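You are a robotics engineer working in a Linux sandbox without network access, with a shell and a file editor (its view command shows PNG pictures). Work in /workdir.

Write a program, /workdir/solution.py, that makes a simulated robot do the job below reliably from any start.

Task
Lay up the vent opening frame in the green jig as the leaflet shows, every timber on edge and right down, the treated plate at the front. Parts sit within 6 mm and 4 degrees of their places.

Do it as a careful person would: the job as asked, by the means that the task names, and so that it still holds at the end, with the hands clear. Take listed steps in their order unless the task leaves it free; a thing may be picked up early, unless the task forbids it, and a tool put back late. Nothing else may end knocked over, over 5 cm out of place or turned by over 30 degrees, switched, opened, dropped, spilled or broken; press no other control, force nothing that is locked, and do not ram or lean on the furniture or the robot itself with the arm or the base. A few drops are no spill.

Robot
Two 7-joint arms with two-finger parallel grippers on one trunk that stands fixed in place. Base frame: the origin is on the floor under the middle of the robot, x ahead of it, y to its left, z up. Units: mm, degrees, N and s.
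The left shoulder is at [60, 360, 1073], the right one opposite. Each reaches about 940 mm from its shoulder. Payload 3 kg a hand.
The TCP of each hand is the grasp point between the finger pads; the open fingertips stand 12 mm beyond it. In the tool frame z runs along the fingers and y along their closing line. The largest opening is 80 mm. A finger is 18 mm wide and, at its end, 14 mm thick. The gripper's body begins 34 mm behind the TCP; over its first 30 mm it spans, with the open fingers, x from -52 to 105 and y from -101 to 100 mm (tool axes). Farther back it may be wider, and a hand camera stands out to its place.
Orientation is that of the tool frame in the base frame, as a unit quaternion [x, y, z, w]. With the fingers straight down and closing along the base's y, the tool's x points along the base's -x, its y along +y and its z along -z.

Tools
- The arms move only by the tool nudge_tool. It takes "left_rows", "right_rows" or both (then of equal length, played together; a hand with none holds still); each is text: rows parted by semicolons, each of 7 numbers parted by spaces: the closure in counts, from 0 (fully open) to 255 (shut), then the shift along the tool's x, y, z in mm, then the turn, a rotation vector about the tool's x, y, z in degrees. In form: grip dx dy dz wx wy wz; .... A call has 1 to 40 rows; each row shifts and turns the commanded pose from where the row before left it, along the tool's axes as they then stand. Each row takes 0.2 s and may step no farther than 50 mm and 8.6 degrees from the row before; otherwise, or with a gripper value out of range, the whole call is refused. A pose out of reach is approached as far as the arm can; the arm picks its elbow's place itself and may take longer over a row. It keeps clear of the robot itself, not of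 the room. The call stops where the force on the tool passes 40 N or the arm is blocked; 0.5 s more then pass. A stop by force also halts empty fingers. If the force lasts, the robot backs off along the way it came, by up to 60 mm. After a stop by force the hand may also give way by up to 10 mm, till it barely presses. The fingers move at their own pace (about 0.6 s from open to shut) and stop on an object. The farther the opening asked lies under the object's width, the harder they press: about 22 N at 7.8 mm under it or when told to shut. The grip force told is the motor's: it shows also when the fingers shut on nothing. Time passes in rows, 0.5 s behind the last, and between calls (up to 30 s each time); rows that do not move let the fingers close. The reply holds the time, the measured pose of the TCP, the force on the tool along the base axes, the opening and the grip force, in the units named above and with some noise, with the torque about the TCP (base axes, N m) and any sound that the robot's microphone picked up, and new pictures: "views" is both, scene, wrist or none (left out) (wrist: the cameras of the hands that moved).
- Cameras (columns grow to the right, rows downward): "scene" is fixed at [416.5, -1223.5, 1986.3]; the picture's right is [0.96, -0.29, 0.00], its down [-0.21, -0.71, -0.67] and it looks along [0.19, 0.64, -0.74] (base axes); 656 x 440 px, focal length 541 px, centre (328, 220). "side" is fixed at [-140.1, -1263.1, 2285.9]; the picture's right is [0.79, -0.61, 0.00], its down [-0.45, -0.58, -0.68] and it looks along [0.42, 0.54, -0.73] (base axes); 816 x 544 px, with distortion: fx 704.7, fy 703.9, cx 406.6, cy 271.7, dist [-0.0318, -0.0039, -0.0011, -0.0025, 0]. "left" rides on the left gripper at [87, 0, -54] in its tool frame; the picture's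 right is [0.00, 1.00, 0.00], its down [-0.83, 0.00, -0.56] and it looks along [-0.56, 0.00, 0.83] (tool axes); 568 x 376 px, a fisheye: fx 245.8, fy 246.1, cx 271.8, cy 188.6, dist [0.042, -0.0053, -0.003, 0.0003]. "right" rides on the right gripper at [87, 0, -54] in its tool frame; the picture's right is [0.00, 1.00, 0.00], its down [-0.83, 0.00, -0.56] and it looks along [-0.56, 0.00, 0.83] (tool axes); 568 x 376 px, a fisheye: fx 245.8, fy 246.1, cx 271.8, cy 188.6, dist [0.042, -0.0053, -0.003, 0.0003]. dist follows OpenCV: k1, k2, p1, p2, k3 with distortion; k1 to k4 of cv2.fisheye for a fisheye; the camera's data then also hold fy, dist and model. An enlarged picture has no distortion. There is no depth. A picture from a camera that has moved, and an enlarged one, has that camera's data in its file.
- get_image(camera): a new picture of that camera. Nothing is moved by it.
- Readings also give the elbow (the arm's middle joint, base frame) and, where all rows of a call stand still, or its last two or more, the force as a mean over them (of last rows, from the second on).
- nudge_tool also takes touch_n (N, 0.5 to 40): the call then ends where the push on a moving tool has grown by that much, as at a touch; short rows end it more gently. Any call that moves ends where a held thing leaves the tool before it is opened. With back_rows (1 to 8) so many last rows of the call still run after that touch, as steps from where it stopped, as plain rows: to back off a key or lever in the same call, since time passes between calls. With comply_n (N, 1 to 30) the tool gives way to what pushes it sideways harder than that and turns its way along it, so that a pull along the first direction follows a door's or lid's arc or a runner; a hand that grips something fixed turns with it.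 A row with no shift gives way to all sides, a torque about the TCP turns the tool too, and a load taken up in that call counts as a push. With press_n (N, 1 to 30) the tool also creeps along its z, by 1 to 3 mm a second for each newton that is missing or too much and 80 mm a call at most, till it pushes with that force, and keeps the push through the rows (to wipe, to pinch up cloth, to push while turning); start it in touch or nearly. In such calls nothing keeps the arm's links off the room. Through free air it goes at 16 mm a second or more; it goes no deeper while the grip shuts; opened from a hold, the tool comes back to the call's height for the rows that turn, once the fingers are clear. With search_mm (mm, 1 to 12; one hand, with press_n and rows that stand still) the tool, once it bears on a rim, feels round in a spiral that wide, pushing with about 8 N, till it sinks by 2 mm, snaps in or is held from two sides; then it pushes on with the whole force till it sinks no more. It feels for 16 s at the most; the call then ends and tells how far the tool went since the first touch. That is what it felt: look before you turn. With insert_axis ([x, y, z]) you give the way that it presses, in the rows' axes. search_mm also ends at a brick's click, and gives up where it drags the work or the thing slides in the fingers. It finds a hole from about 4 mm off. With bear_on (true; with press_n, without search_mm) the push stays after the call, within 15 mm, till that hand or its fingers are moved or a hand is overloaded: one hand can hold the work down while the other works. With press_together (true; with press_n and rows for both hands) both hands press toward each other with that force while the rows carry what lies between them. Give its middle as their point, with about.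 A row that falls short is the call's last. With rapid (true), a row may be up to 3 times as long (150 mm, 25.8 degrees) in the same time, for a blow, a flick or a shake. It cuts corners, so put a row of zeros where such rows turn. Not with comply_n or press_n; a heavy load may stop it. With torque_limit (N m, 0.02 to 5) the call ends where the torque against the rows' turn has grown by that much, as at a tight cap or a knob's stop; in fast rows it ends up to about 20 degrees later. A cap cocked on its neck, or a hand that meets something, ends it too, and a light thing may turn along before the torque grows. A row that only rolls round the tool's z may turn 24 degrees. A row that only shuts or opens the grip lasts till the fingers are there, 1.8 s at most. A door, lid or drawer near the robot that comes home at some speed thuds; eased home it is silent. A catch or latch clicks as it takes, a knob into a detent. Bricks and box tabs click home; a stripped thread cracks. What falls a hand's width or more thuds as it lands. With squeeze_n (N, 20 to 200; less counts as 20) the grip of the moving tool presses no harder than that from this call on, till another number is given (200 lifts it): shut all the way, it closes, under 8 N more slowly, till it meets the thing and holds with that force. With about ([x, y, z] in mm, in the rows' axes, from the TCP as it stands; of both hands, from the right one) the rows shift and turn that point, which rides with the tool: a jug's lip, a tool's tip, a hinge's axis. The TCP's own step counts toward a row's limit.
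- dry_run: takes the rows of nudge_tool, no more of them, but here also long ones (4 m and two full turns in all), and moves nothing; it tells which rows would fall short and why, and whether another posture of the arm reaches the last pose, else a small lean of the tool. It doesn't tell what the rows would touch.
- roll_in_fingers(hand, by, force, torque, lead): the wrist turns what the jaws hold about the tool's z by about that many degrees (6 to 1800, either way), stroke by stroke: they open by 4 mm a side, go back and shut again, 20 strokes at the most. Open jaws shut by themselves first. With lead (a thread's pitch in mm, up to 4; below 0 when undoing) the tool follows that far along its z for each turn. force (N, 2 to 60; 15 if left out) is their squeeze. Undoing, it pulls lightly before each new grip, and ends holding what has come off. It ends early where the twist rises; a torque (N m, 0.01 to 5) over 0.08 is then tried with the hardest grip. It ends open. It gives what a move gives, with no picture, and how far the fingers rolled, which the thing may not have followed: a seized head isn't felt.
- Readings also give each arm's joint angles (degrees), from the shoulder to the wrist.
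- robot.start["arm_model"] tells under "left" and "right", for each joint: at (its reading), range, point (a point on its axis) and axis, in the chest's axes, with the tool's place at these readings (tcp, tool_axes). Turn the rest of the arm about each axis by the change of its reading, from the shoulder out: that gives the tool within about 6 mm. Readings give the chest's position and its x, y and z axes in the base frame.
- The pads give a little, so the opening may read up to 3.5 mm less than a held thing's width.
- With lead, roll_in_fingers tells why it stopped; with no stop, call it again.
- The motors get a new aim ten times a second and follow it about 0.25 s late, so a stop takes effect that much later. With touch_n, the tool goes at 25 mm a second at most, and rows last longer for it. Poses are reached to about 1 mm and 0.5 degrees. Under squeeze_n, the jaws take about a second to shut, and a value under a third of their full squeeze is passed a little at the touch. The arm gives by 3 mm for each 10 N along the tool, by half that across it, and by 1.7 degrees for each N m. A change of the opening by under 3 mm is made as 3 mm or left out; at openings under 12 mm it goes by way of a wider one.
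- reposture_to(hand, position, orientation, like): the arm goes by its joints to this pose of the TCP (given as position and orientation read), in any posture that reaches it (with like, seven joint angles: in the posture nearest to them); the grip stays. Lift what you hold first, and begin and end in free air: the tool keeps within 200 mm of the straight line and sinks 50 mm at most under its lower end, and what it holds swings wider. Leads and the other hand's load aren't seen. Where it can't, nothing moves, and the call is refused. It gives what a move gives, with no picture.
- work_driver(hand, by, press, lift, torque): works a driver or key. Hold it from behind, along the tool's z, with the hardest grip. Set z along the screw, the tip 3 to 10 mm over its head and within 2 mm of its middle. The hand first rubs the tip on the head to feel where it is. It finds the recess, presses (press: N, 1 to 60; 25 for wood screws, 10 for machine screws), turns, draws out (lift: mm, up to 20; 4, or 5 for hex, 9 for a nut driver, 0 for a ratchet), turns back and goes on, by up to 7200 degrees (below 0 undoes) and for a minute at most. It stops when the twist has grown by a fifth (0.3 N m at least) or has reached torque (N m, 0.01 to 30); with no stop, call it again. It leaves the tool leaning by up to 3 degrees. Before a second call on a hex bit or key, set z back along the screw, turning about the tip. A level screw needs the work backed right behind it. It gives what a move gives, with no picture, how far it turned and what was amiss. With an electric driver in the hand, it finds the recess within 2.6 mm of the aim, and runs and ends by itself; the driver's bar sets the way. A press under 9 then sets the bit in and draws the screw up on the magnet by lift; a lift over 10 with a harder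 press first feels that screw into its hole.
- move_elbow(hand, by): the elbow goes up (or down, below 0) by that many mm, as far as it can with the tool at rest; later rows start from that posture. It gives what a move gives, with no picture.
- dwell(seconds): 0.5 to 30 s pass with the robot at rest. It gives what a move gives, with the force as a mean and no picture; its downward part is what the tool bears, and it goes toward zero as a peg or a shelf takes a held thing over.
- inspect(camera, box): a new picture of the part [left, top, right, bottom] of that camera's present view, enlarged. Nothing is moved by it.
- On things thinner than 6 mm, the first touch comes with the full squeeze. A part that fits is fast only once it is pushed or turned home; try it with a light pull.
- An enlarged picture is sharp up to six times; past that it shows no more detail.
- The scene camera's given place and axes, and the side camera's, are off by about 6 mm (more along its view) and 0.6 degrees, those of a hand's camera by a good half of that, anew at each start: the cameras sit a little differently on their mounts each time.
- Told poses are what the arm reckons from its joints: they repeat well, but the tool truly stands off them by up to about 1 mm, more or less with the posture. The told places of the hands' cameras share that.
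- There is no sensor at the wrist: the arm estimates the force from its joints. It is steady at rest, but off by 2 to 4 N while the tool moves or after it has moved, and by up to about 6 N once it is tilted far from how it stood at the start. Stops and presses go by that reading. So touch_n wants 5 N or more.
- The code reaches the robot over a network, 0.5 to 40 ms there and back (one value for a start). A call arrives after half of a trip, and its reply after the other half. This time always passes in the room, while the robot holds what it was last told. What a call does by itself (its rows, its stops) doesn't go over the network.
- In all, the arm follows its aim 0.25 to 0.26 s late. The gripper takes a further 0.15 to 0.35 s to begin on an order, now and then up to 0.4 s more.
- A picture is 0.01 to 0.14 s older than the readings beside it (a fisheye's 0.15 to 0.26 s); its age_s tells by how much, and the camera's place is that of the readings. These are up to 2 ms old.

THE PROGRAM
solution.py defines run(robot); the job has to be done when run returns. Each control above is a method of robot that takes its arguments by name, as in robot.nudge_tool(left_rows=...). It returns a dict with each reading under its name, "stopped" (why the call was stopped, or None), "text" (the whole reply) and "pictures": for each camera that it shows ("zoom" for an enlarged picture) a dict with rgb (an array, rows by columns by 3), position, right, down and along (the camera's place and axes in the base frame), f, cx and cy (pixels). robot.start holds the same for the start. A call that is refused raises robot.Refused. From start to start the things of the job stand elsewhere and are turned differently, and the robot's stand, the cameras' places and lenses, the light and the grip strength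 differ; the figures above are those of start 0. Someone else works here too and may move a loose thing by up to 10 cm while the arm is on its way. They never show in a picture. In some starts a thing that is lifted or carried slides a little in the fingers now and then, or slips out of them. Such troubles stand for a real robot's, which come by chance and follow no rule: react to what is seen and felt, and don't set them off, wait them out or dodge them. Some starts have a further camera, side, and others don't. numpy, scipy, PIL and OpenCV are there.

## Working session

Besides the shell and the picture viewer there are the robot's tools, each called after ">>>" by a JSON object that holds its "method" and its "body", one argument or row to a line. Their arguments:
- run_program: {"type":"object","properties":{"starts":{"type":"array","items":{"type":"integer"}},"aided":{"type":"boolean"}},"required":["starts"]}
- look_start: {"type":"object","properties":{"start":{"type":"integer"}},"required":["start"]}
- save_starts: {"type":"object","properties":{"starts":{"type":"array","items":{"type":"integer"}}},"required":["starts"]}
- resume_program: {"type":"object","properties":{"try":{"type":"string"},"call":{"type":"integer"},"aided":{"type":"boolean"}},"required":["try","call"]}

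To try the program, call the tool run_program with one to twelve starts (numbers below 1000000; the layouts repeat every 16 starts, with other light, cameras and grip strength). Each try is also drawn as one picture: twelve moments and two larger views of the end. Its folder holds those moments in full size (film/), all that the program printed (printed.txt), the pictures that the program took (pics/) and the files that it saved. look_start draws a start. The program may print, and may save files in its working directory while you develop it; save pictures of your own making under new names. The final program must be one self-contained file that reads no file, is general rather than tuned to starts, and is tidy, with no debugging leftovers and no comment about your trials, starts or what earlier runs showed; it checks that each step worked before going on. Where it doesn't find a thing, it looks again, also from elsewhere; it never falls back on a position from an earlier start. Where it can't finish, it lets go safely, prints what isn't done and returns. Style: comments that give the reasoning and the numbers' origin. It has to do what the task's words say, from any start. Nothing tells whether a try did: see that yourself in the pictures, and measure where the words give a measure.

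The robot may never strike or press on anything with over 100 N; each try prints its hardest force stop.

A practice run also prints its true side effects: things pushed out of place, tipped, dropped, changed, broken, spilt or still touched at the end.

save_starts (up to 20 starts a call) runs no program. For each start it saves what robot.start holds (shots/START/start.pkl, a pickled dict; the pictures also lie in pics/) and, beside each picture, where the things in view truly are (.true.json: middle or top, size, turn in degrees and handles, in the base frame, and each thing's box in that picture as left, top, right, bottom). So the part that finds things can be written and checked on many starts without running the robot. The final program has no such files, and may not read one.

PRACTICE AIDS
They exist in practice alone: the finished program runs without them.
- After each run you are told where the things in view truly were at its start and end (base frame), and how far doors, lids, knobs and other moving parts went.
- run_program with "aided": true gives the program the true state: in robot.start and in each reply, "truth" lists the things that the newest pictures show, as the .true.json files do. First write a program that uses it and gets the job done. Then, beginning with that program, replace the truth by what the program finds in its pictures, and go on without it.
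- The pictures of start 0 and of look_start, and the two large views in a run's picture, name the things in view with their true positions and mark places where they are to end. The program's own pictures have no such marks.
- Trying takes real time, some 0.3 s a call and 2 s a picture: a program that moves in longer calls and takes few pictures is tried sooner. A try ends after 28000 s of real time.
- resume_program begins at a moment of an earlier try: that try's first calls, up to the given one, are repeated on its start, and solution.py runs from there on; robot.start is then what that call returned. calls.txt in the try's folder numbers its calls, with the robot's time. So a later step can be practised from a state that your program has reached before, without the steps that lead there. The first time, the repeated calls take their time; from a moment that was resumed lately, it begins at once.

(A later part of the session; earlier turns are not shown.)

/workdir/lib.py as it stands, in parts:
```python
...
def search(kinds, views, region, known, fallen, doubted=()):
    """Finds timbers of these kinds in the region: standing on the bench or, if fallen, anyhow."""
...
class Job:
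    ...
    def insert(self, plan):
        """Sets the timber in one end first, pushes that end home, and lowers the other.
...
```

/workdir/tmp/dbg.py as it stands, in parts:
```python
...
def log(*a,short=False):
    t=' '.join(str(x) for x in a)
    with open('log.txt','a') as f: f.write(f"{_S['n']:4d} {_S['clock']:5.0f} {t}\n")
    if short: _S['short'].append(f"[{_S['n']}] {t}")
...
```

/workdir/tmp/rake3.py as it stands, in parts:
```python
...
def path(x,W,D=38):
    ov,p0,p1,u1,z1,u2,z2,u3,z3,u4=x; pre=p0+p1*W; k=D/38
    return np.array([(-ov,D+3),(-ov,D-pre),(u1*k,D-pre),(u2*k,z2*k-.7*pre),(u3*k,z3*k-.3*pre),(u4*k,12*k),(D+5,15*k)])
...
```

View /workdir/pics/a.png

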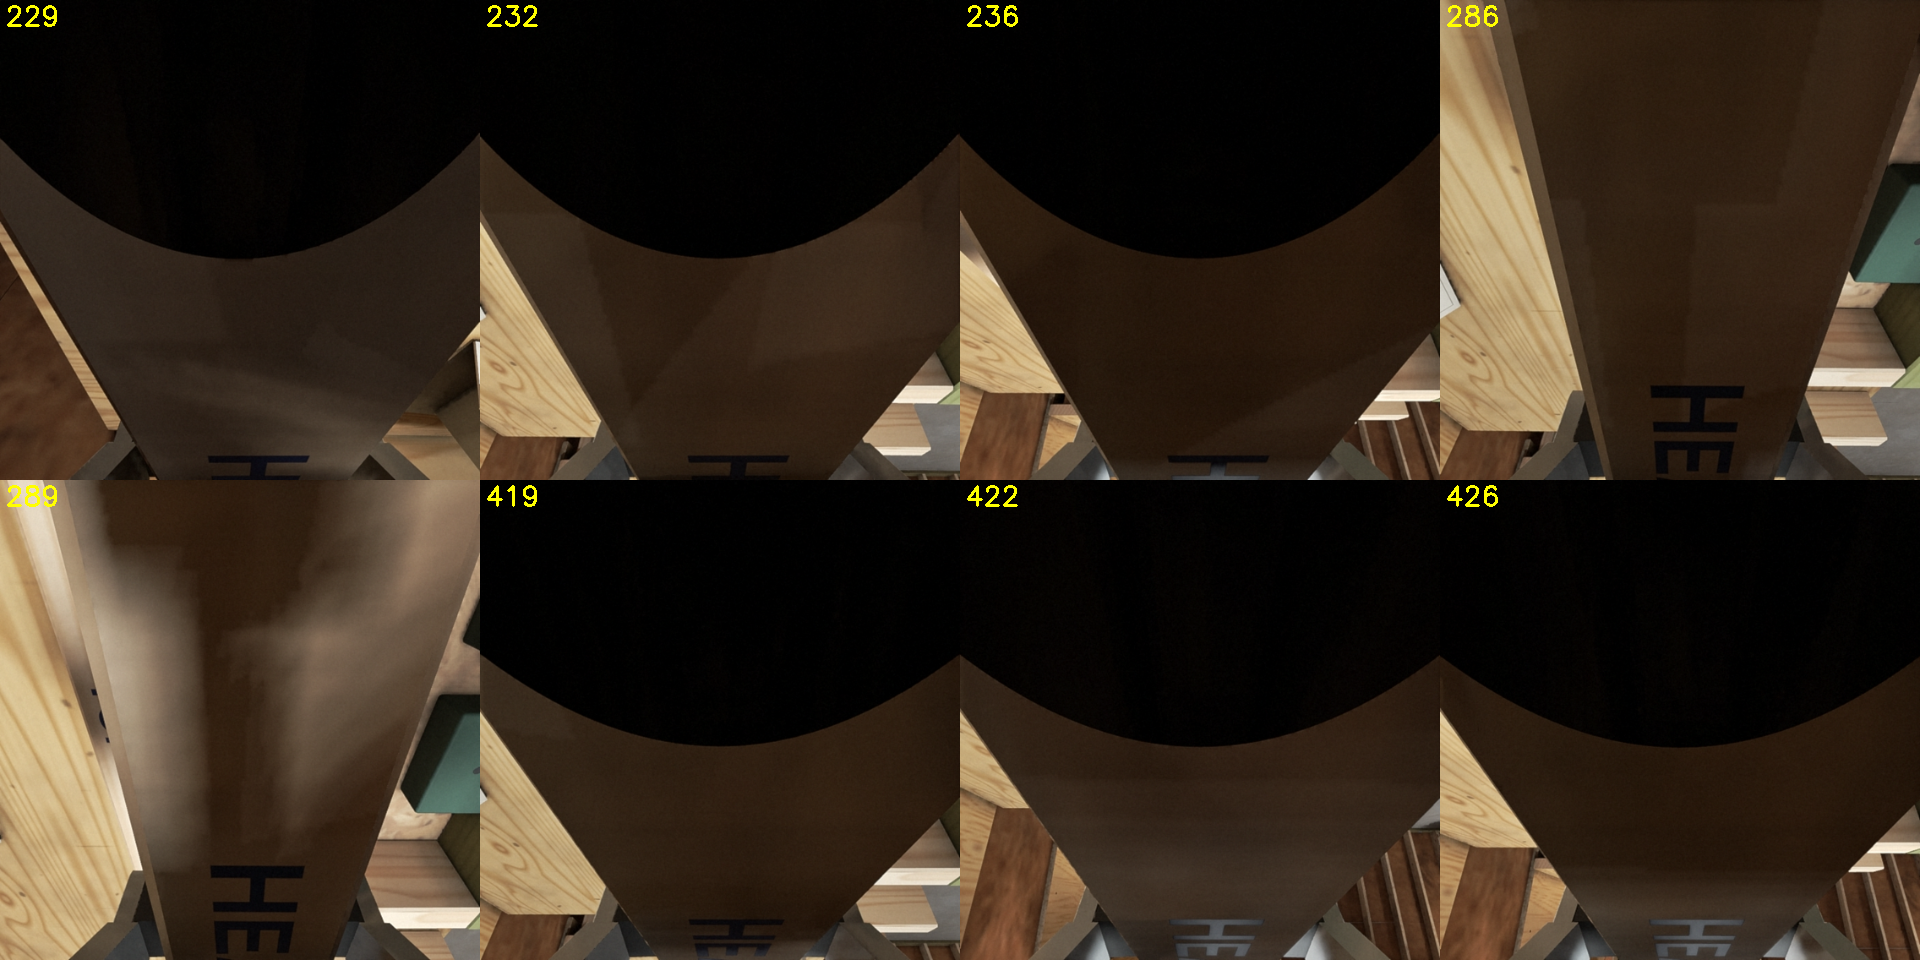

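```bash
cd /workdir; cat > tmp/hand_set.py <<'E'
import sys; sys.path.insert(0,'/workdir')
import re,glob,pickle,os,numpy as np,rv
os.chdir('/workdir'); out=[]; rng=np.random.default_rng(0)
for f in sorted(glob.glob('runs/0[4-6]*/log.txt')):
    d=os.path.dirname(f)
    if not os.path.exists(d+'/dbg.pkl') or int(d[5:8]) in (61,62,63,64,65): continue
    try: r=rv.Run(d)
    except Exception as e: continue
    if len(r.files)!=len(r.views): continue
    idx={v['n']:i for i,v in enumerate(r.views)}; cur=None
    for l in open(f):
        m=re.search(r'PICK \w+ ([a-z ]+) \[.*\] h\S+ t(\S+) .* d(\d+) L(\S+) u(\S+) o',l)
        if m: cur=dict(kind=m[1],t=float(m[2]),d=float(m[3]),L=float(m[4]),u=float(m[5]),k=0,keep=rng.random()); continue
        if 'feel True' in l or 'MISHAP' in l: cur=None
        m=re.search(r'^ *(\d+) .*hold slide (\S+) swing (\S+) score (\S+)',l)
        if m and cur and cur['t']<1 and cur['k']<2 and int(m[1]) in idx:
            cur['k']+=1
            if cur['L']<=-10 or cur['L']>=10 and cur['keep']<.6 or cur['keep']<0.12:
                out.append(dict(cur,run=d[5:],n=int(m[1]),old=tuple(map(float,m.groups()[1:])),view=r.views[idx[int(m[1])]],file=r.files[idx[int(m[1])]]))
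pickle.dump(out,open('tmp/hand_set.pkl','wb'))
import collections; print(len(out),sorted(collections.Counter((x['L'],x['d']) for x in out).items()))
E
python tmp/hand_set.py; sed -n 89,96p src/c_view.py; sed -n 1,66p src/c_view.py
```

```text
365 [((-30.0, 12.0), 2), ((-25.0, 18.0), 2), ((-20.0, 12.0), 2), ((-15.0, 12.0), 17), ((-15.0, 18.0), 6), ((-10.0, 12.0), 59), ((-10.0, 18.0), 60), ((-5.0, 12.0), 8), ((-5.0, 18.0), 16), ((0.0, 12.0), 37), ((0.0, 18.0), 123), ((5.0, 18.0), 4), ((10.0, 12.0), 2), ((10.0, 18.0), 10), ((15.0, 12.0), 2), ((15.0, 18.0), 1), ((20.0, 12.0), 4), ((20.0, 18.0), 4), ((25.0, 12.0), 6)]
            direction = np.arctan2(2 * xy, xx - yy) / 2 + np.pi / 2
            sure = power / (power + 2 * FAINT ** 2 + 0.5 * cv2.GaussianBlur(power, (0, 0), 2.5))
            self.maps = np.array([
                cv2.dilate(sure * np.cos(direction - k * np.pi / TURNS) ** 16, np.ones((3, 3)))
                for k in range(TURNS)], np.float32)
        return self.maps

    def support(self, points, along):

# ---------------------------------------------------------------- pictures

# Parts of the fisheye picture to have enlarged, which also takes the distortion out.
WIDE, CLOSE = [100, 0, 444, 300], [130, 20, 414, 304]
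TURNS = 12                      # edge directions told apart when searching
FAINT = 0.05                    # slope of the log colour per pixel that the grain reaches
WHITE = np.log(255 + 12)
WOOD = np.array([0.09, 0, -0.135])      # the median log colour of views of the jig, without a cast


class View:
    """An enlarged picture of a hand camera, and where in the jig's frame it was taken."""

    def __init__(self, picture, tcp, opening, frame=Pose(), error=np.zeros(6)):
        axes = np.array([picture["right"], picture["down"], picture["along"]]).T
        axes = Rotation.from_matrix(axes).as_matrix()
        # The camera's place is reckoned from the TCP, so that eye and hand share their errors.
        self.told = Pose(tcp + axes @ MOUNT.R.T @ MOUNT.p, axes)
        self.f, self.centre = picture["f"], np.array([picture["cx"], picture["cy"]])
        # In the logarithm an edge is as strong in the hand's shadow as in the light.
        self.log = np.log(cv2.GaussianBlur(picture["rgb"].astype(np.float32), (0, 0), 0.7) + 12)
        self.free = self.past_gripper(opening, MOUNT.nudged(error))
        self.place(frame, error)
        self.cast, self.maps = np.zeros(3), None

    def place(self, frame, error):
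        self.camera = frame.inv() @ self.told.nudged(error)

    def past_gripper(self, opening, mount):
        """The pixels that show neither the fingers nor the gripper's body."""
        free = np.ones(self.log.shape[:2], np.uint8)
        for side in (-1, 1):
            finger = [(x, side * (opening / 2 + y), z) for x in (-11, 12)
                      for y, z in ((-1, 13), (16, 13), (-1, -10), (2, -45), (34, -45))]
            outline = self.project(finger, mount).astype(np.int32)
            cv2.fillConvexPoly(free, cv2.convexHull(outline), 0)
        free[int(self.centre[1] + 0.68 * self.f):] = 0      # the body, 34 degrees off the axis
        return cv2.erode(free, np.ones((7, 7)), borderValue=0)

    def project(self, points, camera=None):
        q = (camera or self.camera).local(points)
        return q[..., :2] / np.maximum(q[..., 2:], 1.0) * self.f + self.centre

    def rays(self, pixels):
        flat = (pixels - self.centre) / self.f
        return np.concatenate([flat, np.ones_like(flat[..., :1])], -1) @ self.camera.R.T

    def index(self, pixels):
        last = np.array(self.free.shape[::-1]) - 1
        column, row = np.moveaxis(np.clip(pixels + 0.5, 0, last).astype(int), -1, 0)
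        return row, column

    def shows(self, points, blockers=()):
        return (self.free[self.index(self.project(points))] > 0) & ~hidden(
            points, self.camera.p, blockers)

    def colours(self, pixels):
        grid = pixels.reshape(len(pixels), -1, 2).astype(np.float32)
        found = cv2.remap(self.log, grid, None, cv2.INTER_LINEAR, borderMode=cv2.BORDER_REPLICATE)
        return found.reshape(*pixels.shape[:-1], 3)

    def hues(self, points):
        """The colours at these points, less the camera's cast. What is overexposed stays white."""
        return np.minimum(self.log[self.index(self.project(points))] - self.cast, WHITE)
```

```bash
cd /workdir; ls; wc -l src/*.py
```

```text
ba.py
ba2.py
build.sh
data.py
lib.py
lib0.py
lib1.py
pics
runs
rv.py
shots
show.py
solution.py
src
start0
t_cal.py
t_hand.py
t_leaf.py
t_mess.py
t_plan.py
t_sur.py
tmp
tp.sh
vis0.py
   106 src/a_base.py
    99 src/b_boxes.py
   269 src/c_view.py
   387 src/d_timbers.py
   263 src/e_arm.py
   275 src/f_plan.py
   212 src/f_strokes.py
   604 src/g_job.py
  2215 total
```

```bash
cd /workdir; cat src/g_job.py
```

```text
# ---------------------------------------------------------------- the job

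MOVES = 90                      # the most moves to make before giving up


def cheapest(moves):
    return min(filter(None, moves), key=lambda move: move.cost, default=None)


class Job:
    def __init__(self, robot):
        self.arms = [Arm(robot, "right"), Arm(robot, "left")]
        self.timbers = []       # those whose place is known, apart from one in a hand
        self.leaflet = None
        self.area = None        # corners of the part of the bench on which timbers stood
        self.parked = set()
        self.made = []          # for each move so far: the timber, the tool at it, and its goal
        self.unclear = []       # timbers that a close look failed to show
        self.lost = []          # where missing timbers were seen last
        self.stirred = None     # where a timber was lifted since the last search
        self.patience = 0       # the highest cost of a stroke that is still worth a try

    # ------------------------------------------------------------ moving about

    def height(self):
        """A height at which the empty hand clears everything, even with a lean."""
        return max([HIGH] + [t.heights()[1] for t in self.timbers]) + 55

    def park(self, arm):
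        """Takes the arm up and out to its side, where the other one never comes."""
        if arm not in self.parked:
            rest = arm.frame.inv() @ Pose(PARKING[arm.name], DOWN)
            try:
                arm.travel(rest, min(max(self.height(), arm.pose.p[2] + 40), rest.p[2]))
            except Mishap:
                if not arm.wound_up():
                    raise
            if arm.wound_up():
                arm.unwind()
            self.parked.add(arm)

    def use(self, arm):
        self.park(next(other for other in self.arms if other is not arm))
        if arm.wound_up():
            self.park(arm)
        self.parked.discard(arm)
        return arm

    def nearest(self, place):
        return min(self.arms, key=lambda arm: np.linalg.norm(arm.shoulder - place))

    def others(self, timber):
        return [t for t in self.timbers if t is not timber]

    def solids(self, timber=None):
        """All that the hand and this timber must keep clear of."""
        return FIXED + [self.leaflet] + self.others(timber)

    # ------------------------------------------------------------ getting to know the bench

    def find_jig(self, arm):
        """The jig's frame within some mm, from views down onto the bench."""
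        for x, y in ((560, -150), (560, 0), (560, -350), (680, -150)):
            R = DOWN @ turn(Y, 10)
            arm.travel(Pose(np.array([x, y, 1250]) - R @ MOUNT.p, R), 0)
            view = arm.picture()
            balance([view])
            frame = spot_jig(view, heights=range(740, 901, 20))
            if frame:
                return frame
        raise Stuck("the jig wasn't found")

    def calibrate(self, arm):
        """Fixes the jig's frame for this arm, and the error of its camera's mount.

        Views with the hand turned both ways tell the two apart; a touch gives the height.
        """
        views = []
        for x, y, z, twist, lean in ((-130, 60, 330, 0, 10), (-130, 150, 210, 0, 0),
                                     (-110, 90, 210, 90, 0), (-40, 170, 320, 90, 10),
                                     (30, 130, 300, 180, 5), (20, 150, 230, 180, 10)):
            R = turn(Z, -arm.side * twist) @ DOWN @ turn(Y, lean)
            arm.travel(Pose((x, arm.side * y, z) - R @ MOUNT.p, R), self.height())
            views.append(arm.picture())
        arm.cast = balance(views)
        rough = centre_on_paint(views, arm.frame)
        arm.frame, arm.error, _ = calibrate(views, rough, False)
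        above = Pose((16, arm.side * 110, RIM + TIP + 25), turn(Z, -arm.side * 90) @ DOWN)
        arm.opening = 0.0
        arm.travel(above, self.height())
        if not arm.feel(above.shifted(-50 * Z), force=7, step=2):
            raise Stuck("the jig's vent block wasn't felt where it was seen")
        arm.frame = arm.frame.shifted(Z * (arm.pose.p[2] - RIM - TIP))
        arm.frame, arm.error, miss = calibrate(views, arm.frame, True)
        arm.opening = 80.0
        arm.move(above.shifted(100 * Z))
        # A good fit misses by 0.3 pixels and agrees with the paint within 6 mm.
        if miss > 1.0 or abs(arm.frame.p - rough.p)[:2].max() > 12:
            raise Stuck("the jig's edges weren't made out")

    def missing(self):
        kinds = [slot.kind for slot in SLOTS]
        for timber in self.timbers:
            kinds.remove(timber.kind)
        return kinds

    def survey(self, arm):
        """Finds the timbers that stand on this arm's side of the jig."""
        eyes = [(x, arm.side * y, 390) for x, y in
                ((-150, 390), (20, 400), (70, 500), (20, 590), (-150, 570))]
        tops = lattice(range(-280, 361, 80), arm.side * np.arange(300, 681, 76), [BENCH + HIGH])
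        views = arm.scan(eyes, tops, self.height())
        region = Box.spanning(-400, 400, arm.side * 270, arm.side * 720, BENCH - 5, 140)
        self.timbers += search(self.missing(), views, region, self.timbers, False)

    def rescan(self, place):
        """Looks round a place, to check the timbers known there and find those that are missing."""
        arm = self.use(self.nearest(place))
        arm.opening = 80.0
        region = Box(Pose((*place[:2], 140)), (380, 380, 165))
        foot, span = place * (1, 1, 0), range(-270, 271, 90)
        eyes = [foot + (x, y, 400) for x, y in
                ((-110, -90), (50, -80), (-20, 0), (50, 80), (-110, 90))]
        points = foot + lattice(span, span, [HIGH])
        views = arm.scan(eyes, points[points[:, 0] > min(foot[0], -BOARD[0]) - 60], 320)
        doubted = [t for t in self.timbers if self.recheck(t, views) is False
                   or backing(t, views, JIG + self.others(t)) < -0.15]
        self.timbers = [t for t in self.timbers if t not in doubted]
        self.lost += doubted
        if self.missing():
            # The leaflet's drawings mustn't pass for timbers, but a timber may touch its rim.
            known = [Box(self.leaflet.pose, self.leaflet.half - (0, 25, 25)), *self.timbers]
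            self.timbers += search(self.missing(), views, region, known, True, self.lost)
        # One that was only covered by another is still where it was.
        for timber in self.lost:
            if timber.kind in self.missing() and gaps([timber], FIXED + self.timbers).min() > -5:
                covered = gaps([timber.shifted(40 * Z)], self.timbers).min() < -5
                if (covered or timber in doubted) and self.recheck(timber, views) is not False:
                    self.timbers.append(timber)
        self.lost = [t for t in self.lost if t.kind in self.missing() and t not in self.timbers]

    def recheck(self, timber, views):
        """Whether the views show the timber about where it was; None if they show too little."""
        blockers = JIG + self.others(timber)
        top = timber.corners()[np.argsort(timber.corners()[:, 2])[4:]]
        if (sum(view.shows(top, blockers) for view in views) > 1).sum() < 4:
            return None
        return bool(self.refit(timber, views))

    def refit(self, timber, views):
        """Takes the timber's pose from the views; tells how clearly they show it about there."""
        axis = abs(timber.pose.R[2]).argmax()
        free = [(axis + 1) % 3, (axis + 2) % 3, axis + 3] if timber.level() else range(6)
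        fitted, clarity = refine(timber, views, JIG + self.others(timber), (9, 6, 4, 2.5), free, 32)
        if clarity <= CLEAR or not same_place(timber, fitted, 10):
            return 0.0
        timber.pose = fitted.pose
        return clarity

    def find_missing(self, place=None):
        """Looks at the place, then all over the bench, till all twelve timbers are known."""
        if place is not None:
            self.rescan(place)
        self.stirred = None
        places = [np.array([x, y, 0.0]) for x in (-100, 120) for y in range(-600, 601, 240)]
        places.sort(key=lambda other: np.linalg.norm(other - (0 if place is None else place)))
        for other in places:
            if self.missing():
                self.rescan(other)
        # From afar a timber in its slot may seem 6 mm off, so a close look has the last word.
        for timber, slot in itertools.product(self.timbers, SLOTS):
            if same_place(timber, slot.box, 15) and not same_place(timber, slot.box, 3.5):
                self.measure(self.use(self.nearest(timber.pose.p)), timber, slot)
        # A fallen timber may hide another, which will show when the first is moved.
        if self.missing() and all(t.tilt() < 6 and t.heights()[0] < 6 for t in self.timbers):
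            raise Stuck("not found: " + ", ".join(self.missing()))

    # ------------------------------------------------------------ one timber

    def confirm(self, timber, views, least):
        """Makes sure of a timber before it is touched.

        One that isn't seen is searched for. If that finds it at the same place, its edges are
        merely faint.
        """
        seen = self.refit(timber, views) > least
        if not (seen or any(same_place(timber, t, 10) for t in self.unclear)):
            self.timbers.remove(timber)
            self.unclear.append(timber)
            raise Mishap("a timber isn't where it was", timber.pose.p)

    def close_views(self, arm, timber):
        """Views from above the timber's near end, and from both its sides if it doesn't stand."""
        top = timber.heights()[1]
        ends = timber.pose.apply(np.outer((-1, 1), X * timber.half[0])) + Z * timber.extent(Z) / 2
        end = min(ends, key=lambda point: np.linalg.norm(point - arm.shoulder))
        eyes = [np.array([*end[:2], top + 150])]
        if timber.tilt() > 0.5:
            across = unit(np.cross(Z, timber.pose.R[:, 0]))
            eyes += [timber.pose.p + 230 * Z + side * 70 * across for side in (-1, 1)]
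        return [arm.look(eye, [end, timber.pose.p], self.height()) for eye in eyes]

    def pick(self, plan):
        """Looks at the timber closely and grips it."""
        arm, timber = self.use(plan.arm), plan.timber
        arm.opening = plan.grasp.opening
        views = self.close_views(arm, timber)
        self.refit(timber, views)
        up = (timber.pose @ face_up(timber)[0]).R[:, 2]
        arm.travel(plan.contact().shifted(70 * up), self.height())
        self.confirm(timber, views + [arm.picture()], SHARP)
        arm.move(plan.contact().shifted(40 * up))
        self.timbers.remove(timber)
        if arm.feel(plan.contact(), force=12):
            raise Mishap("the fingers met something", timber.pose.p)
        arm.take(timber)

    def carry(self, plan):
        """Takes the held timber to above its goal."""
        arm, timber = plan.arm, plan.arm.carried()
        # The planned route has margin enough for the few mm by which the grip may differ.
        way = (route(arm, timber, arm.held.pose.inv(), plan.goal, self.solids())
               or (timber.pose.shifted(Z * (plan.way[0].p - timber.pose.p)), *plan.way[1:]))
        arm.move(*map(arm.holding, way[:-3]), step=20)
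        arm.check_hold()
        arm.move(*map(arm.holding, way[-4:]), step=22, spin=6)

    def set_down(self, plan):
        arm = plan.arm
        arm.check_hold()
        arm.move(arm.holding(plan.goal.shifted(16 * Z)), step=20)
        arm.feel(arm.holding(plan.goal.shifted(-3 * Z)), force=10, step=3)
        timber = arm.let_go(plan.grasp.opening)
        self.timbers.append(timber.at(Pose([*timber.pose.p[:2], plan.goal.p[2]], plan.goal.R)))
        arm.move(arm.pose.shifted(60 * Z), step=15)

    def insert(self, plan):
        """Sets the timber in one end first, pushes that end home, and lowers the other.

        That finds the slot from 2.5 mm off lengthwise; sideways the chamfers guide it by 3 mm.
        """
        arm, slot = plan.arm, plan.slot
        opening = min(arm.held.extent(Y) + 10 + 3 * plan.roll, 80)
        snug = 0.0 if slot.tilt else 1.0     # a cripple stays pushed against the sole plate
        clear, deep, off = slot.entry + DIP + 4, slot.entry - DIP, -slot.aside
        shift = np.zeros(3)

        def at(*place):
            pose = slot.posed(plan.flip, plan.roll, *place)
            return arm.holding(pose.shifted(shift - plan.short * slot.home))

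        for miss in (0, 2, -2, 0):
            shift = shift @ slot.toward * slot.toward + miss * slot.sideways
            arm.check_hold()
            arm.move(at(clear, -4, off, slot.tilt), step=15)
            stopped = arm.feel(at(deep, -4, off, slot.tilt), at(deep, 2.5, off, slot.tilt),
                               at(deep, 2.5, off, 0), at(deep - 5, snug, off, 0),
                               at(deep - 8, snug, 0.5, 0), force=25, step=3, spin=0.6)
            swing = arm.check_hold(stopped)
            if abs(swing) > 2.5 and slot.tilt:
                # It has caught at one end, so it belongs nearer to the other, now lower one.
                shift -= 2 * slot.toward * np.sign(arm.carried().pose.R[:, 0] @ slot.toward
                                                   * arm.carried().pose.R[2, 0])
            elif not stopped:
                height = release_height(at(0, snug, 0.5), self.solids(), opening)
                if arm.feel(at(height or -1.5, snug, 0.5), force=18):
                    arm.check_hold(True)
                # A cripple isn't looked at in the fingers, so it may hang lower than reckoned.
                left = arm.carried().pose.p[2] - HIGH / 2 - height - plan.roll / 3
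                if left < (22 if snug else 6):
                    break
            arm.move(arm.pose.shifted(Z * (clear - arm.carried().heights()[0])), step=10)
        else:
            raise Mishap(f"the {slot.kind} doesn't go into its place", slot.box.pose.p)
        timber = arm.let_go(opening)
        self.timbers.append(timber.at(slot.box.pose.shifted(-plan.short * slot.home)))
        arm.move(arm.pose.shifted(60 * Z), step=15)
        if not plan.short:
            self.examine(arm, self.timbers[-1], slot)

    def reach_in(self, stroke, start):
        """Takes the shut fingers down to where a stroke starts."""
        arm = self.use(stroke.arm)
        arm.opening = 0.0
        clear = max(stroke.timber.heights()[1], HIGH) + TIP + 15
        arm.travel(start.shifted(Z * max(clear - start.p[2], 10)), self.height())
        if arm.feel(start, force=12):
            raise Mishap("the fingers met something", stroke.timber.pose.p)
        return arm

    def push_home(self, stroke, slot):
        """Slides a timber against what it is to lie beside."""
        arm = self.reach_in(stroke, stroke.path[0])
        arm.feel(stroke.path[-1], force=16, step=3)
        back = arm.pose.shifted(-6 * slot.home)
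        arm.move(back, back.shifted(90 * Z), step=15)
        stroke.timber.pose = slot.box.pose
< truncated lines 299-310 >
...          rest = [pose.shifted(way * ((arm.pose.p - touch.p) @ way)) for pose in rest]
        if stroke.press:
            arm.play([np.zeros(6)] * 3 + arm.rows(rest, 4, 2), press_n=stroke.press,
                     insert_axis=(-Z @ arm.aim.R).tolist())
        else:
            arm.play(arm.rows(rest, 3, 2))
        arm.play(arm.rows([arm.pose.shifted(100 * Z)], 12, 2))
        self.find_missing(stroke.end())

    def measure(self, arm, timber, slot):
        """Looks from both sides whether the timber sits in the slot; if so, takes its pose."""
        arm.opening = 80.0
        above = slot.box.pose.p + Z * (HIGH / 2 + max(170, 1.1 * timber.half[0]))
        views = [arm.look(above + side * 60 * slot.sideways, slot.box.corners()[1::2],
                          self.height()) for side in (-1, 1)]
        blockers = JIG + self.others(timber)
        # An end may be mistaken for the chamfer beside it; the fit is then begun 2 mm off.
        for guess in (slot.box.shifted(off * slot.toward) for off in (0, -2, 2)):
            fitted, clarity = refine(guess, views, blockers, (5, 4, 2.5), (0, 1, 2, 4, 5), 32)
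            if clarity > SHARP and slot.holds(fitted):
                timber.pose = Pose([*fitted.pose.p[:2], HIGH / 2], turn(Z, fitted.pose.heading()))
                return True
        return False

    def examine(self, arm, timber, slot):
        """Makes sure of a timber that has just been put into its slot."""
        if not self.measure(arm, timber, slot):
            self.timbers.remove(timber)
            self.lost.append(timber)
            raise Mishap("a timber doesn't sit as it should", timber.pose.p)

    # ------------------------------------------------------------ the order of work

    def loose(self):
        return [t for t in self.timbers if not any(slot.holds(t) for slot in SLOTS)]

    def open_slots(self):
        return [slot for slot in SLOTS if not any(map(slot.holds, self.timbers))]

    def worn(self, move):
        """An extra cost for a move like one made before, so that others get a turn."""
        tool, end = move.contact(), move.end()
        return sum(45 * np.exp(-np.linalg.norm(tool.p - made.p) / 100
                               - np.linalg.norm(tool.R - made.R) / 2
                               - np.linalg.norm(end - ended) / 40)
                   for timber, made, ended in self.made
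                   if timber.kind == move.timber.kind and same_place(timber, move.timber, 30))

    def best_carry(self, plans, solids, useful=lambda plan: True):
        """The cheapest useful plan for which there is a route; a high route costs more."""
        best = None
        plans = [plan._replace(cost=plan.cost + worn) for plan in plans
                 if (worn := self.worn(plan)) < self.patience + 40]
        for plan in sorted(plans, key=lambda plan: plan.cost)[:60]:
            if best and plan.cost >= best.cost - 5:
                break
            way = route(plan.arm, plan.timber, plan.grasp.tool, plan.goal, solids)
            if way and useful(plan):
                cost = plan.cost + 0.5 * max(way[-4].p[2] - 1.5 * HIGH - HEADROOM, 0)
                best = plan._replace(cost=cost, way=way) if not best or cost < best.cost else best
        return best

    def best_stroke(self, strokes, *how):
        """The cheapest of these strokes that keeps the timber on the bench and off the leaflet."""
        def astray(timber):
            low, high = self.area + ((-20, -40), (20, 40))
            return (np.linalg.norm(timber.pose.p[:2] - np.clip(timber.pose.p[:2], low, high))
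                    + max(15 - gaps([timber], [self.leaflet]).min(), 0))

        best = cheapest(stroke._replace(cost=stroke.cost + self.worn(stroke))
                        for arm in self.arms for stroke in strokes(arm, *how)
                        if astray(stroke.sweep[-1]) <= astray(stroke.timber))
        return best if best and best.cost < self.patience else None

    def slot_plans(self, timber, slots, solids):
        if timber.tilt() < 55:
            for arm in self.arms:
                options = grasps(arm, timber, solids)
                for slot in slots:
                    yield from into_slot(arm, timber, options, slot, solids)

    def put_aside(self, timber, solids, keep, helper, useful=lambda spot: True, stand=False):
        """A plan to put the timber down on a useful spot outside the room that is to be kept.

        To stand a cripple up, the hand leans by 45 degrees one way, and then the other.
        """
        leans = (-45, 45) if stand else LEANS
        options = [(arm, grasps(arm, timber, solids, leans)) for arm in self.arms]
        if not any(found for _, found in options):
            return None
        after = timber.at(Pose(timber.pose.p)) if stand else timber
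        spots = free_spots(after, solids + keep, self.area, helper)
        plans = [plan for arm, found in options
                 for plan in onto_spots(arm, timber, found, spots, solids)]
        return self.best_carry(plans, solids, lambda plan: useful(timber.at(plan.goal)))

    def tipping(self, timber, solids):
        """A move that stands a fallen timber up. Only a cripple fits the jaws as it lies."""
        if timber.kind == "cripple":
            return self.put_aside(timber, solids, FRAME, self.nearest(timber.pose.p), stand=True)
        return self.best_stroke(tippings, timber, solids)

    def direct(self, timber, slots, solids, keep):
        """A move that takes the timber to one of the slots or, with none, out of the way."""
        if slots:
            return self.best_carry(self.slot_plans(timber, slots, solids), solids)
        return self.put_aside(timber, solids, keep, self.nearest(timber.pose.p))

    def indirect(self, timber, slots, solids, keep):
        """A move that leads to a direct one: to stand the timber up, hand it over or slide it."""
        def grip(spot):
            return cheapest(Carry(grasp.cost, arm, spot, grasp, spot.pose)
                            for arm in self.arms for grasp in grasps(arm, spot, solids)[:1])

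        def useful(spot):
            if fallen:
                return self.tipping(spot, solids)
            return any(self.slot_plans(spot, slots, solids))

        gripped = grip(timber)
        fallen = timber.tilt() > 55 or (timber.tilt() > 6 and not gripped)
        if fallen and (move := self.tipping(timber, solids)):
            return move
        if gripped:
            helper = self.nearest((slots[0].box if slots else timber).pose.p)
            return slots and self.put_aside(timber, solids, keep, helper, useful)
        for slot in slots:
            # It is dragged 8 mm farther, as the arm gives.
            if (off := slot.overhang(timber)) and (move := self.best_stroke(
                    drags, timber, -np.sign(off) * slot.toward, abs(off) + 8, solids)):
                return move
        tries = []
        for way, travel in sorted(shifts(timber, solids), key=lambda shift: shift[1]):
            # A standing timber would topple if it were dragged sideways by its top.
            foot = np.inf if fallen else timber.extent(way)
            move = (foot < 1.5 * HIGH and self.best_stroke(pushes, timber, way, travel, solids)
                    or foot > 1.5 * THICK and self.best_stroke(drags, timber, way, travel, solids))
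            if move:
                after = timber.shifted((travel - 2) * way)
                later = grip(after) or (fallen and self.tipping(after, solids))
                if later:
                    return move._replace(later=later.room())
                tries.append(move._replace(cost=move.cost + 0.1 * np.linalg.norm(
                    after.pose.p - self.nearest(after.pose.p).shoulder)))
        # As a last resort any slide will do, best toward the robot: it may settle another way.
        return cheapest(tries) if self.patience > 100 else None

    def solve(self, timbers, slots, keep, busy=()):
        """The next move for one of the timbers, or else for the fewest that are in its way."""
        targets = timbers + [slot.box for slot in slots]
        near = [t for t in self.loose() if t not in busy and gaps([t], targets).min() < 110]
        near.sort(key=lambda t: gaps([t], targets).min())
        sets = [list(some) for size in range(4) for some in itertools.combinations(near[:6], size)]
        wedged = set()          # those for which no way out has been found
        for gone, method in itertools.product(sets, (self.direct, self.indirect)):
            move = wedged.isdisjoint(gone) and cheapest(
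                method(t, slots, [s for s in self.solids(t) if s not in gone], keep)
                for t in timbers if t not in gone)
            if move and gone:
                # One that hinders from outside the move's room mustn't end up where it is now.
                room = move.room() + [t for t in gone if gaps([t], move.room()).min() > 10]
                move = self.solve(gone, [], keep + room, [*busy, move.timber])
                wedged.update(gone)
            if move:
                return move
        return None

    def next_move(self):
        """What to do toward filling a slot of the leaflet's next step, and the slot for a push."""
        waiting = self.open_slots()
        slots = [slot for slot in waiting if slot.step == waiting[0].step]
        for slot, timber in itertools.product(SLOTS, self.timbers):
            short = slot.lacks(timber)
            # It is pushed 3 mm past its place, to take up the play of the joints behind it.
            if short and (slot in waiting and timber in self.loose() or slot.holds(timber)
                          and gaps([timber], [s.shaft for s in slots]).min() < -2.5):
                stroke = self.best_stroke(pushes, timber, slot.home, short + 3, self.solids(timber))
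                if stroke:
                    return stroke, slot
        # What has fallen into the jig is seen to first, before it is built in.
        shafts = [slot.shaft for slot in waiting]
        for timber in sorted(self.loose(), key=lambda t: -t.heights()[1]):
            fallen_in = timber.tilt() > 6 and gaps([timber], FRAME).min() < 0
            if fallen_in or gaps([timber], shafts).min() < -2.5:
                move = (timber.kind == slots[0].kind and self.solve([timber], slots, shafts)
                        or self.solve([timber], [], shafts))
                if move:
                    return move, None
        # A cripple far back takes a leaning hand, for which the finished frame leaves no room.
        for timber in self.loose():
            if timber.kind == "cripple" and not any(
                    grasps(arm, timber, FIXED + FRAME) for arm in self.arms):
                move = timber.tilt() < 6 and self.direct(timber, [], self.solids(timber), FRAME)
                if move:
                    return move, None
        return self.solve([t for t in self.loose() if t.kind == slots[0].kind], slots, shafts), None

    def advance(self):
        for timber in self.timbers:
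            timber.pose = upright(timber)
        for self.patience in (50, 95, 200):
            move, slot = self.next_move()
            if move:
                break
            if self.stirred is not None:
                raise Mishap("others may have shifted where a timber was lifted", self.stirred)
        else:
            raise Stuck(f"no {self.open_slots()[0].kind} can be got to its place")
        self.made.append((move.timber.at(move.timber.pose), move.contact(), move.end()))
        if slot:
            self.push_home(move, slot)
        elif isinstance(move, Stroke):
            self.stroke(move)
        else:
            self.pick(move)
            self.carry(move)
            (self.insert if move.slot else self.set_down)(move)
            self.stirred = move.contact().p
            if self.missing():
                self.find_missing(self.stirred)

    def put_back(self, arm):
        """Puts a timber that is still in the hand on a free spot, or else straight down."""
        timber, solids = arm.carried(), self.solids()
        grasp = Grasp(0, arm.held.pose.inv(), min(arm.width + 14, 80))
        spots = free_spots(timber, solids + FRAME, self.area, arm)
        plan = self.best_carry(onto_spots(arm, timber, [grasp], spots, solids), solids)
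        with contextlib.suppress(Mishap):
            if plan:
                self.carry(plan)
                self.set_down(plan)
        if arm.held:
            arm.feel(arm.pose.shifted(Z * (BENCH - 3 - arm.carried().heights()[0])), force=10)
            arm.held = None

    def withdraw(self):
        """After a mishap: frees the hand at work and takes it up."""
        for arm in self.arms:
            if arm not in self.parked:
                if arm.held:
                    self.put_back(arm)
                if arm.opening == 0 and arm.width > 5:
                    arm.grip(min(arm.width + 10, 80))
                arm.play(arm.rows([arm.pose.shifted(Z * max(200 - arm.pose.p[2], 20))], 15, 5))

    def get_ready(self):
        """Finds the jig, the leaflet and the timbers."""
        right, left = self.arms
        right.frame = left.frame = self.find_jig(self.use(right))
        for arm in self.arms:
            arm.frame = right.frame
            self.calibrate(self.use(arm))
            self.survey(arm)
        behind = lattice((250, 450), (-220, 50, 320), (0, 150))
        self.leaflet = find_leaflet(left.scan([(-80, 200, 400), (-80, 0, 400)], behind, 200))
        self.find_missing()
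        middles = np.array([t.pose.p[:2] for t in self.timbers])
        # The bench bears wherever a timber's middle was, and as far back as the jig goes.
        self.area = np.array([middles.min(0) + (20, 0), np.maximum(middles.max(0), (BOARD[0], 0))])

    def work(self):
        """Fills the slots, which takes 17 to 19 moves when nothing goes wrong."""
        doubt = None            # a place to look at before going on
        for _ in range(MOVES):
            try:
                if doubt is not None:
                    self.withdraw()
                    self.find_missing(doubt)
                    doubt = None
                if not self.open_slots():
                    return
                self.advance()
            except Mishap as mishap:
                print("Looking again, as", mishap)
                doubt = mishap.place
        raise Stuck("too many moves have failed")


def run(robot):
    job = Job(robot)
    troubles = (Stuck, Mishap, robot.Refused)
    try:
        job.get_ready()
        job.work()
    except troubles as trouble:
        print("Stopped, as", trouble)
        with contextlib.suppress(*troubles):
            job.withdraw()
    for arm in job.arms:
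        with contextlib.suppress(*troubles):
            job.park(arm)
    if job.open_slots():
        print("Not in place:", ", ".join(slot.kind for slot in job.open_slots()))
    else:
        print("The frame is laid up.")
```

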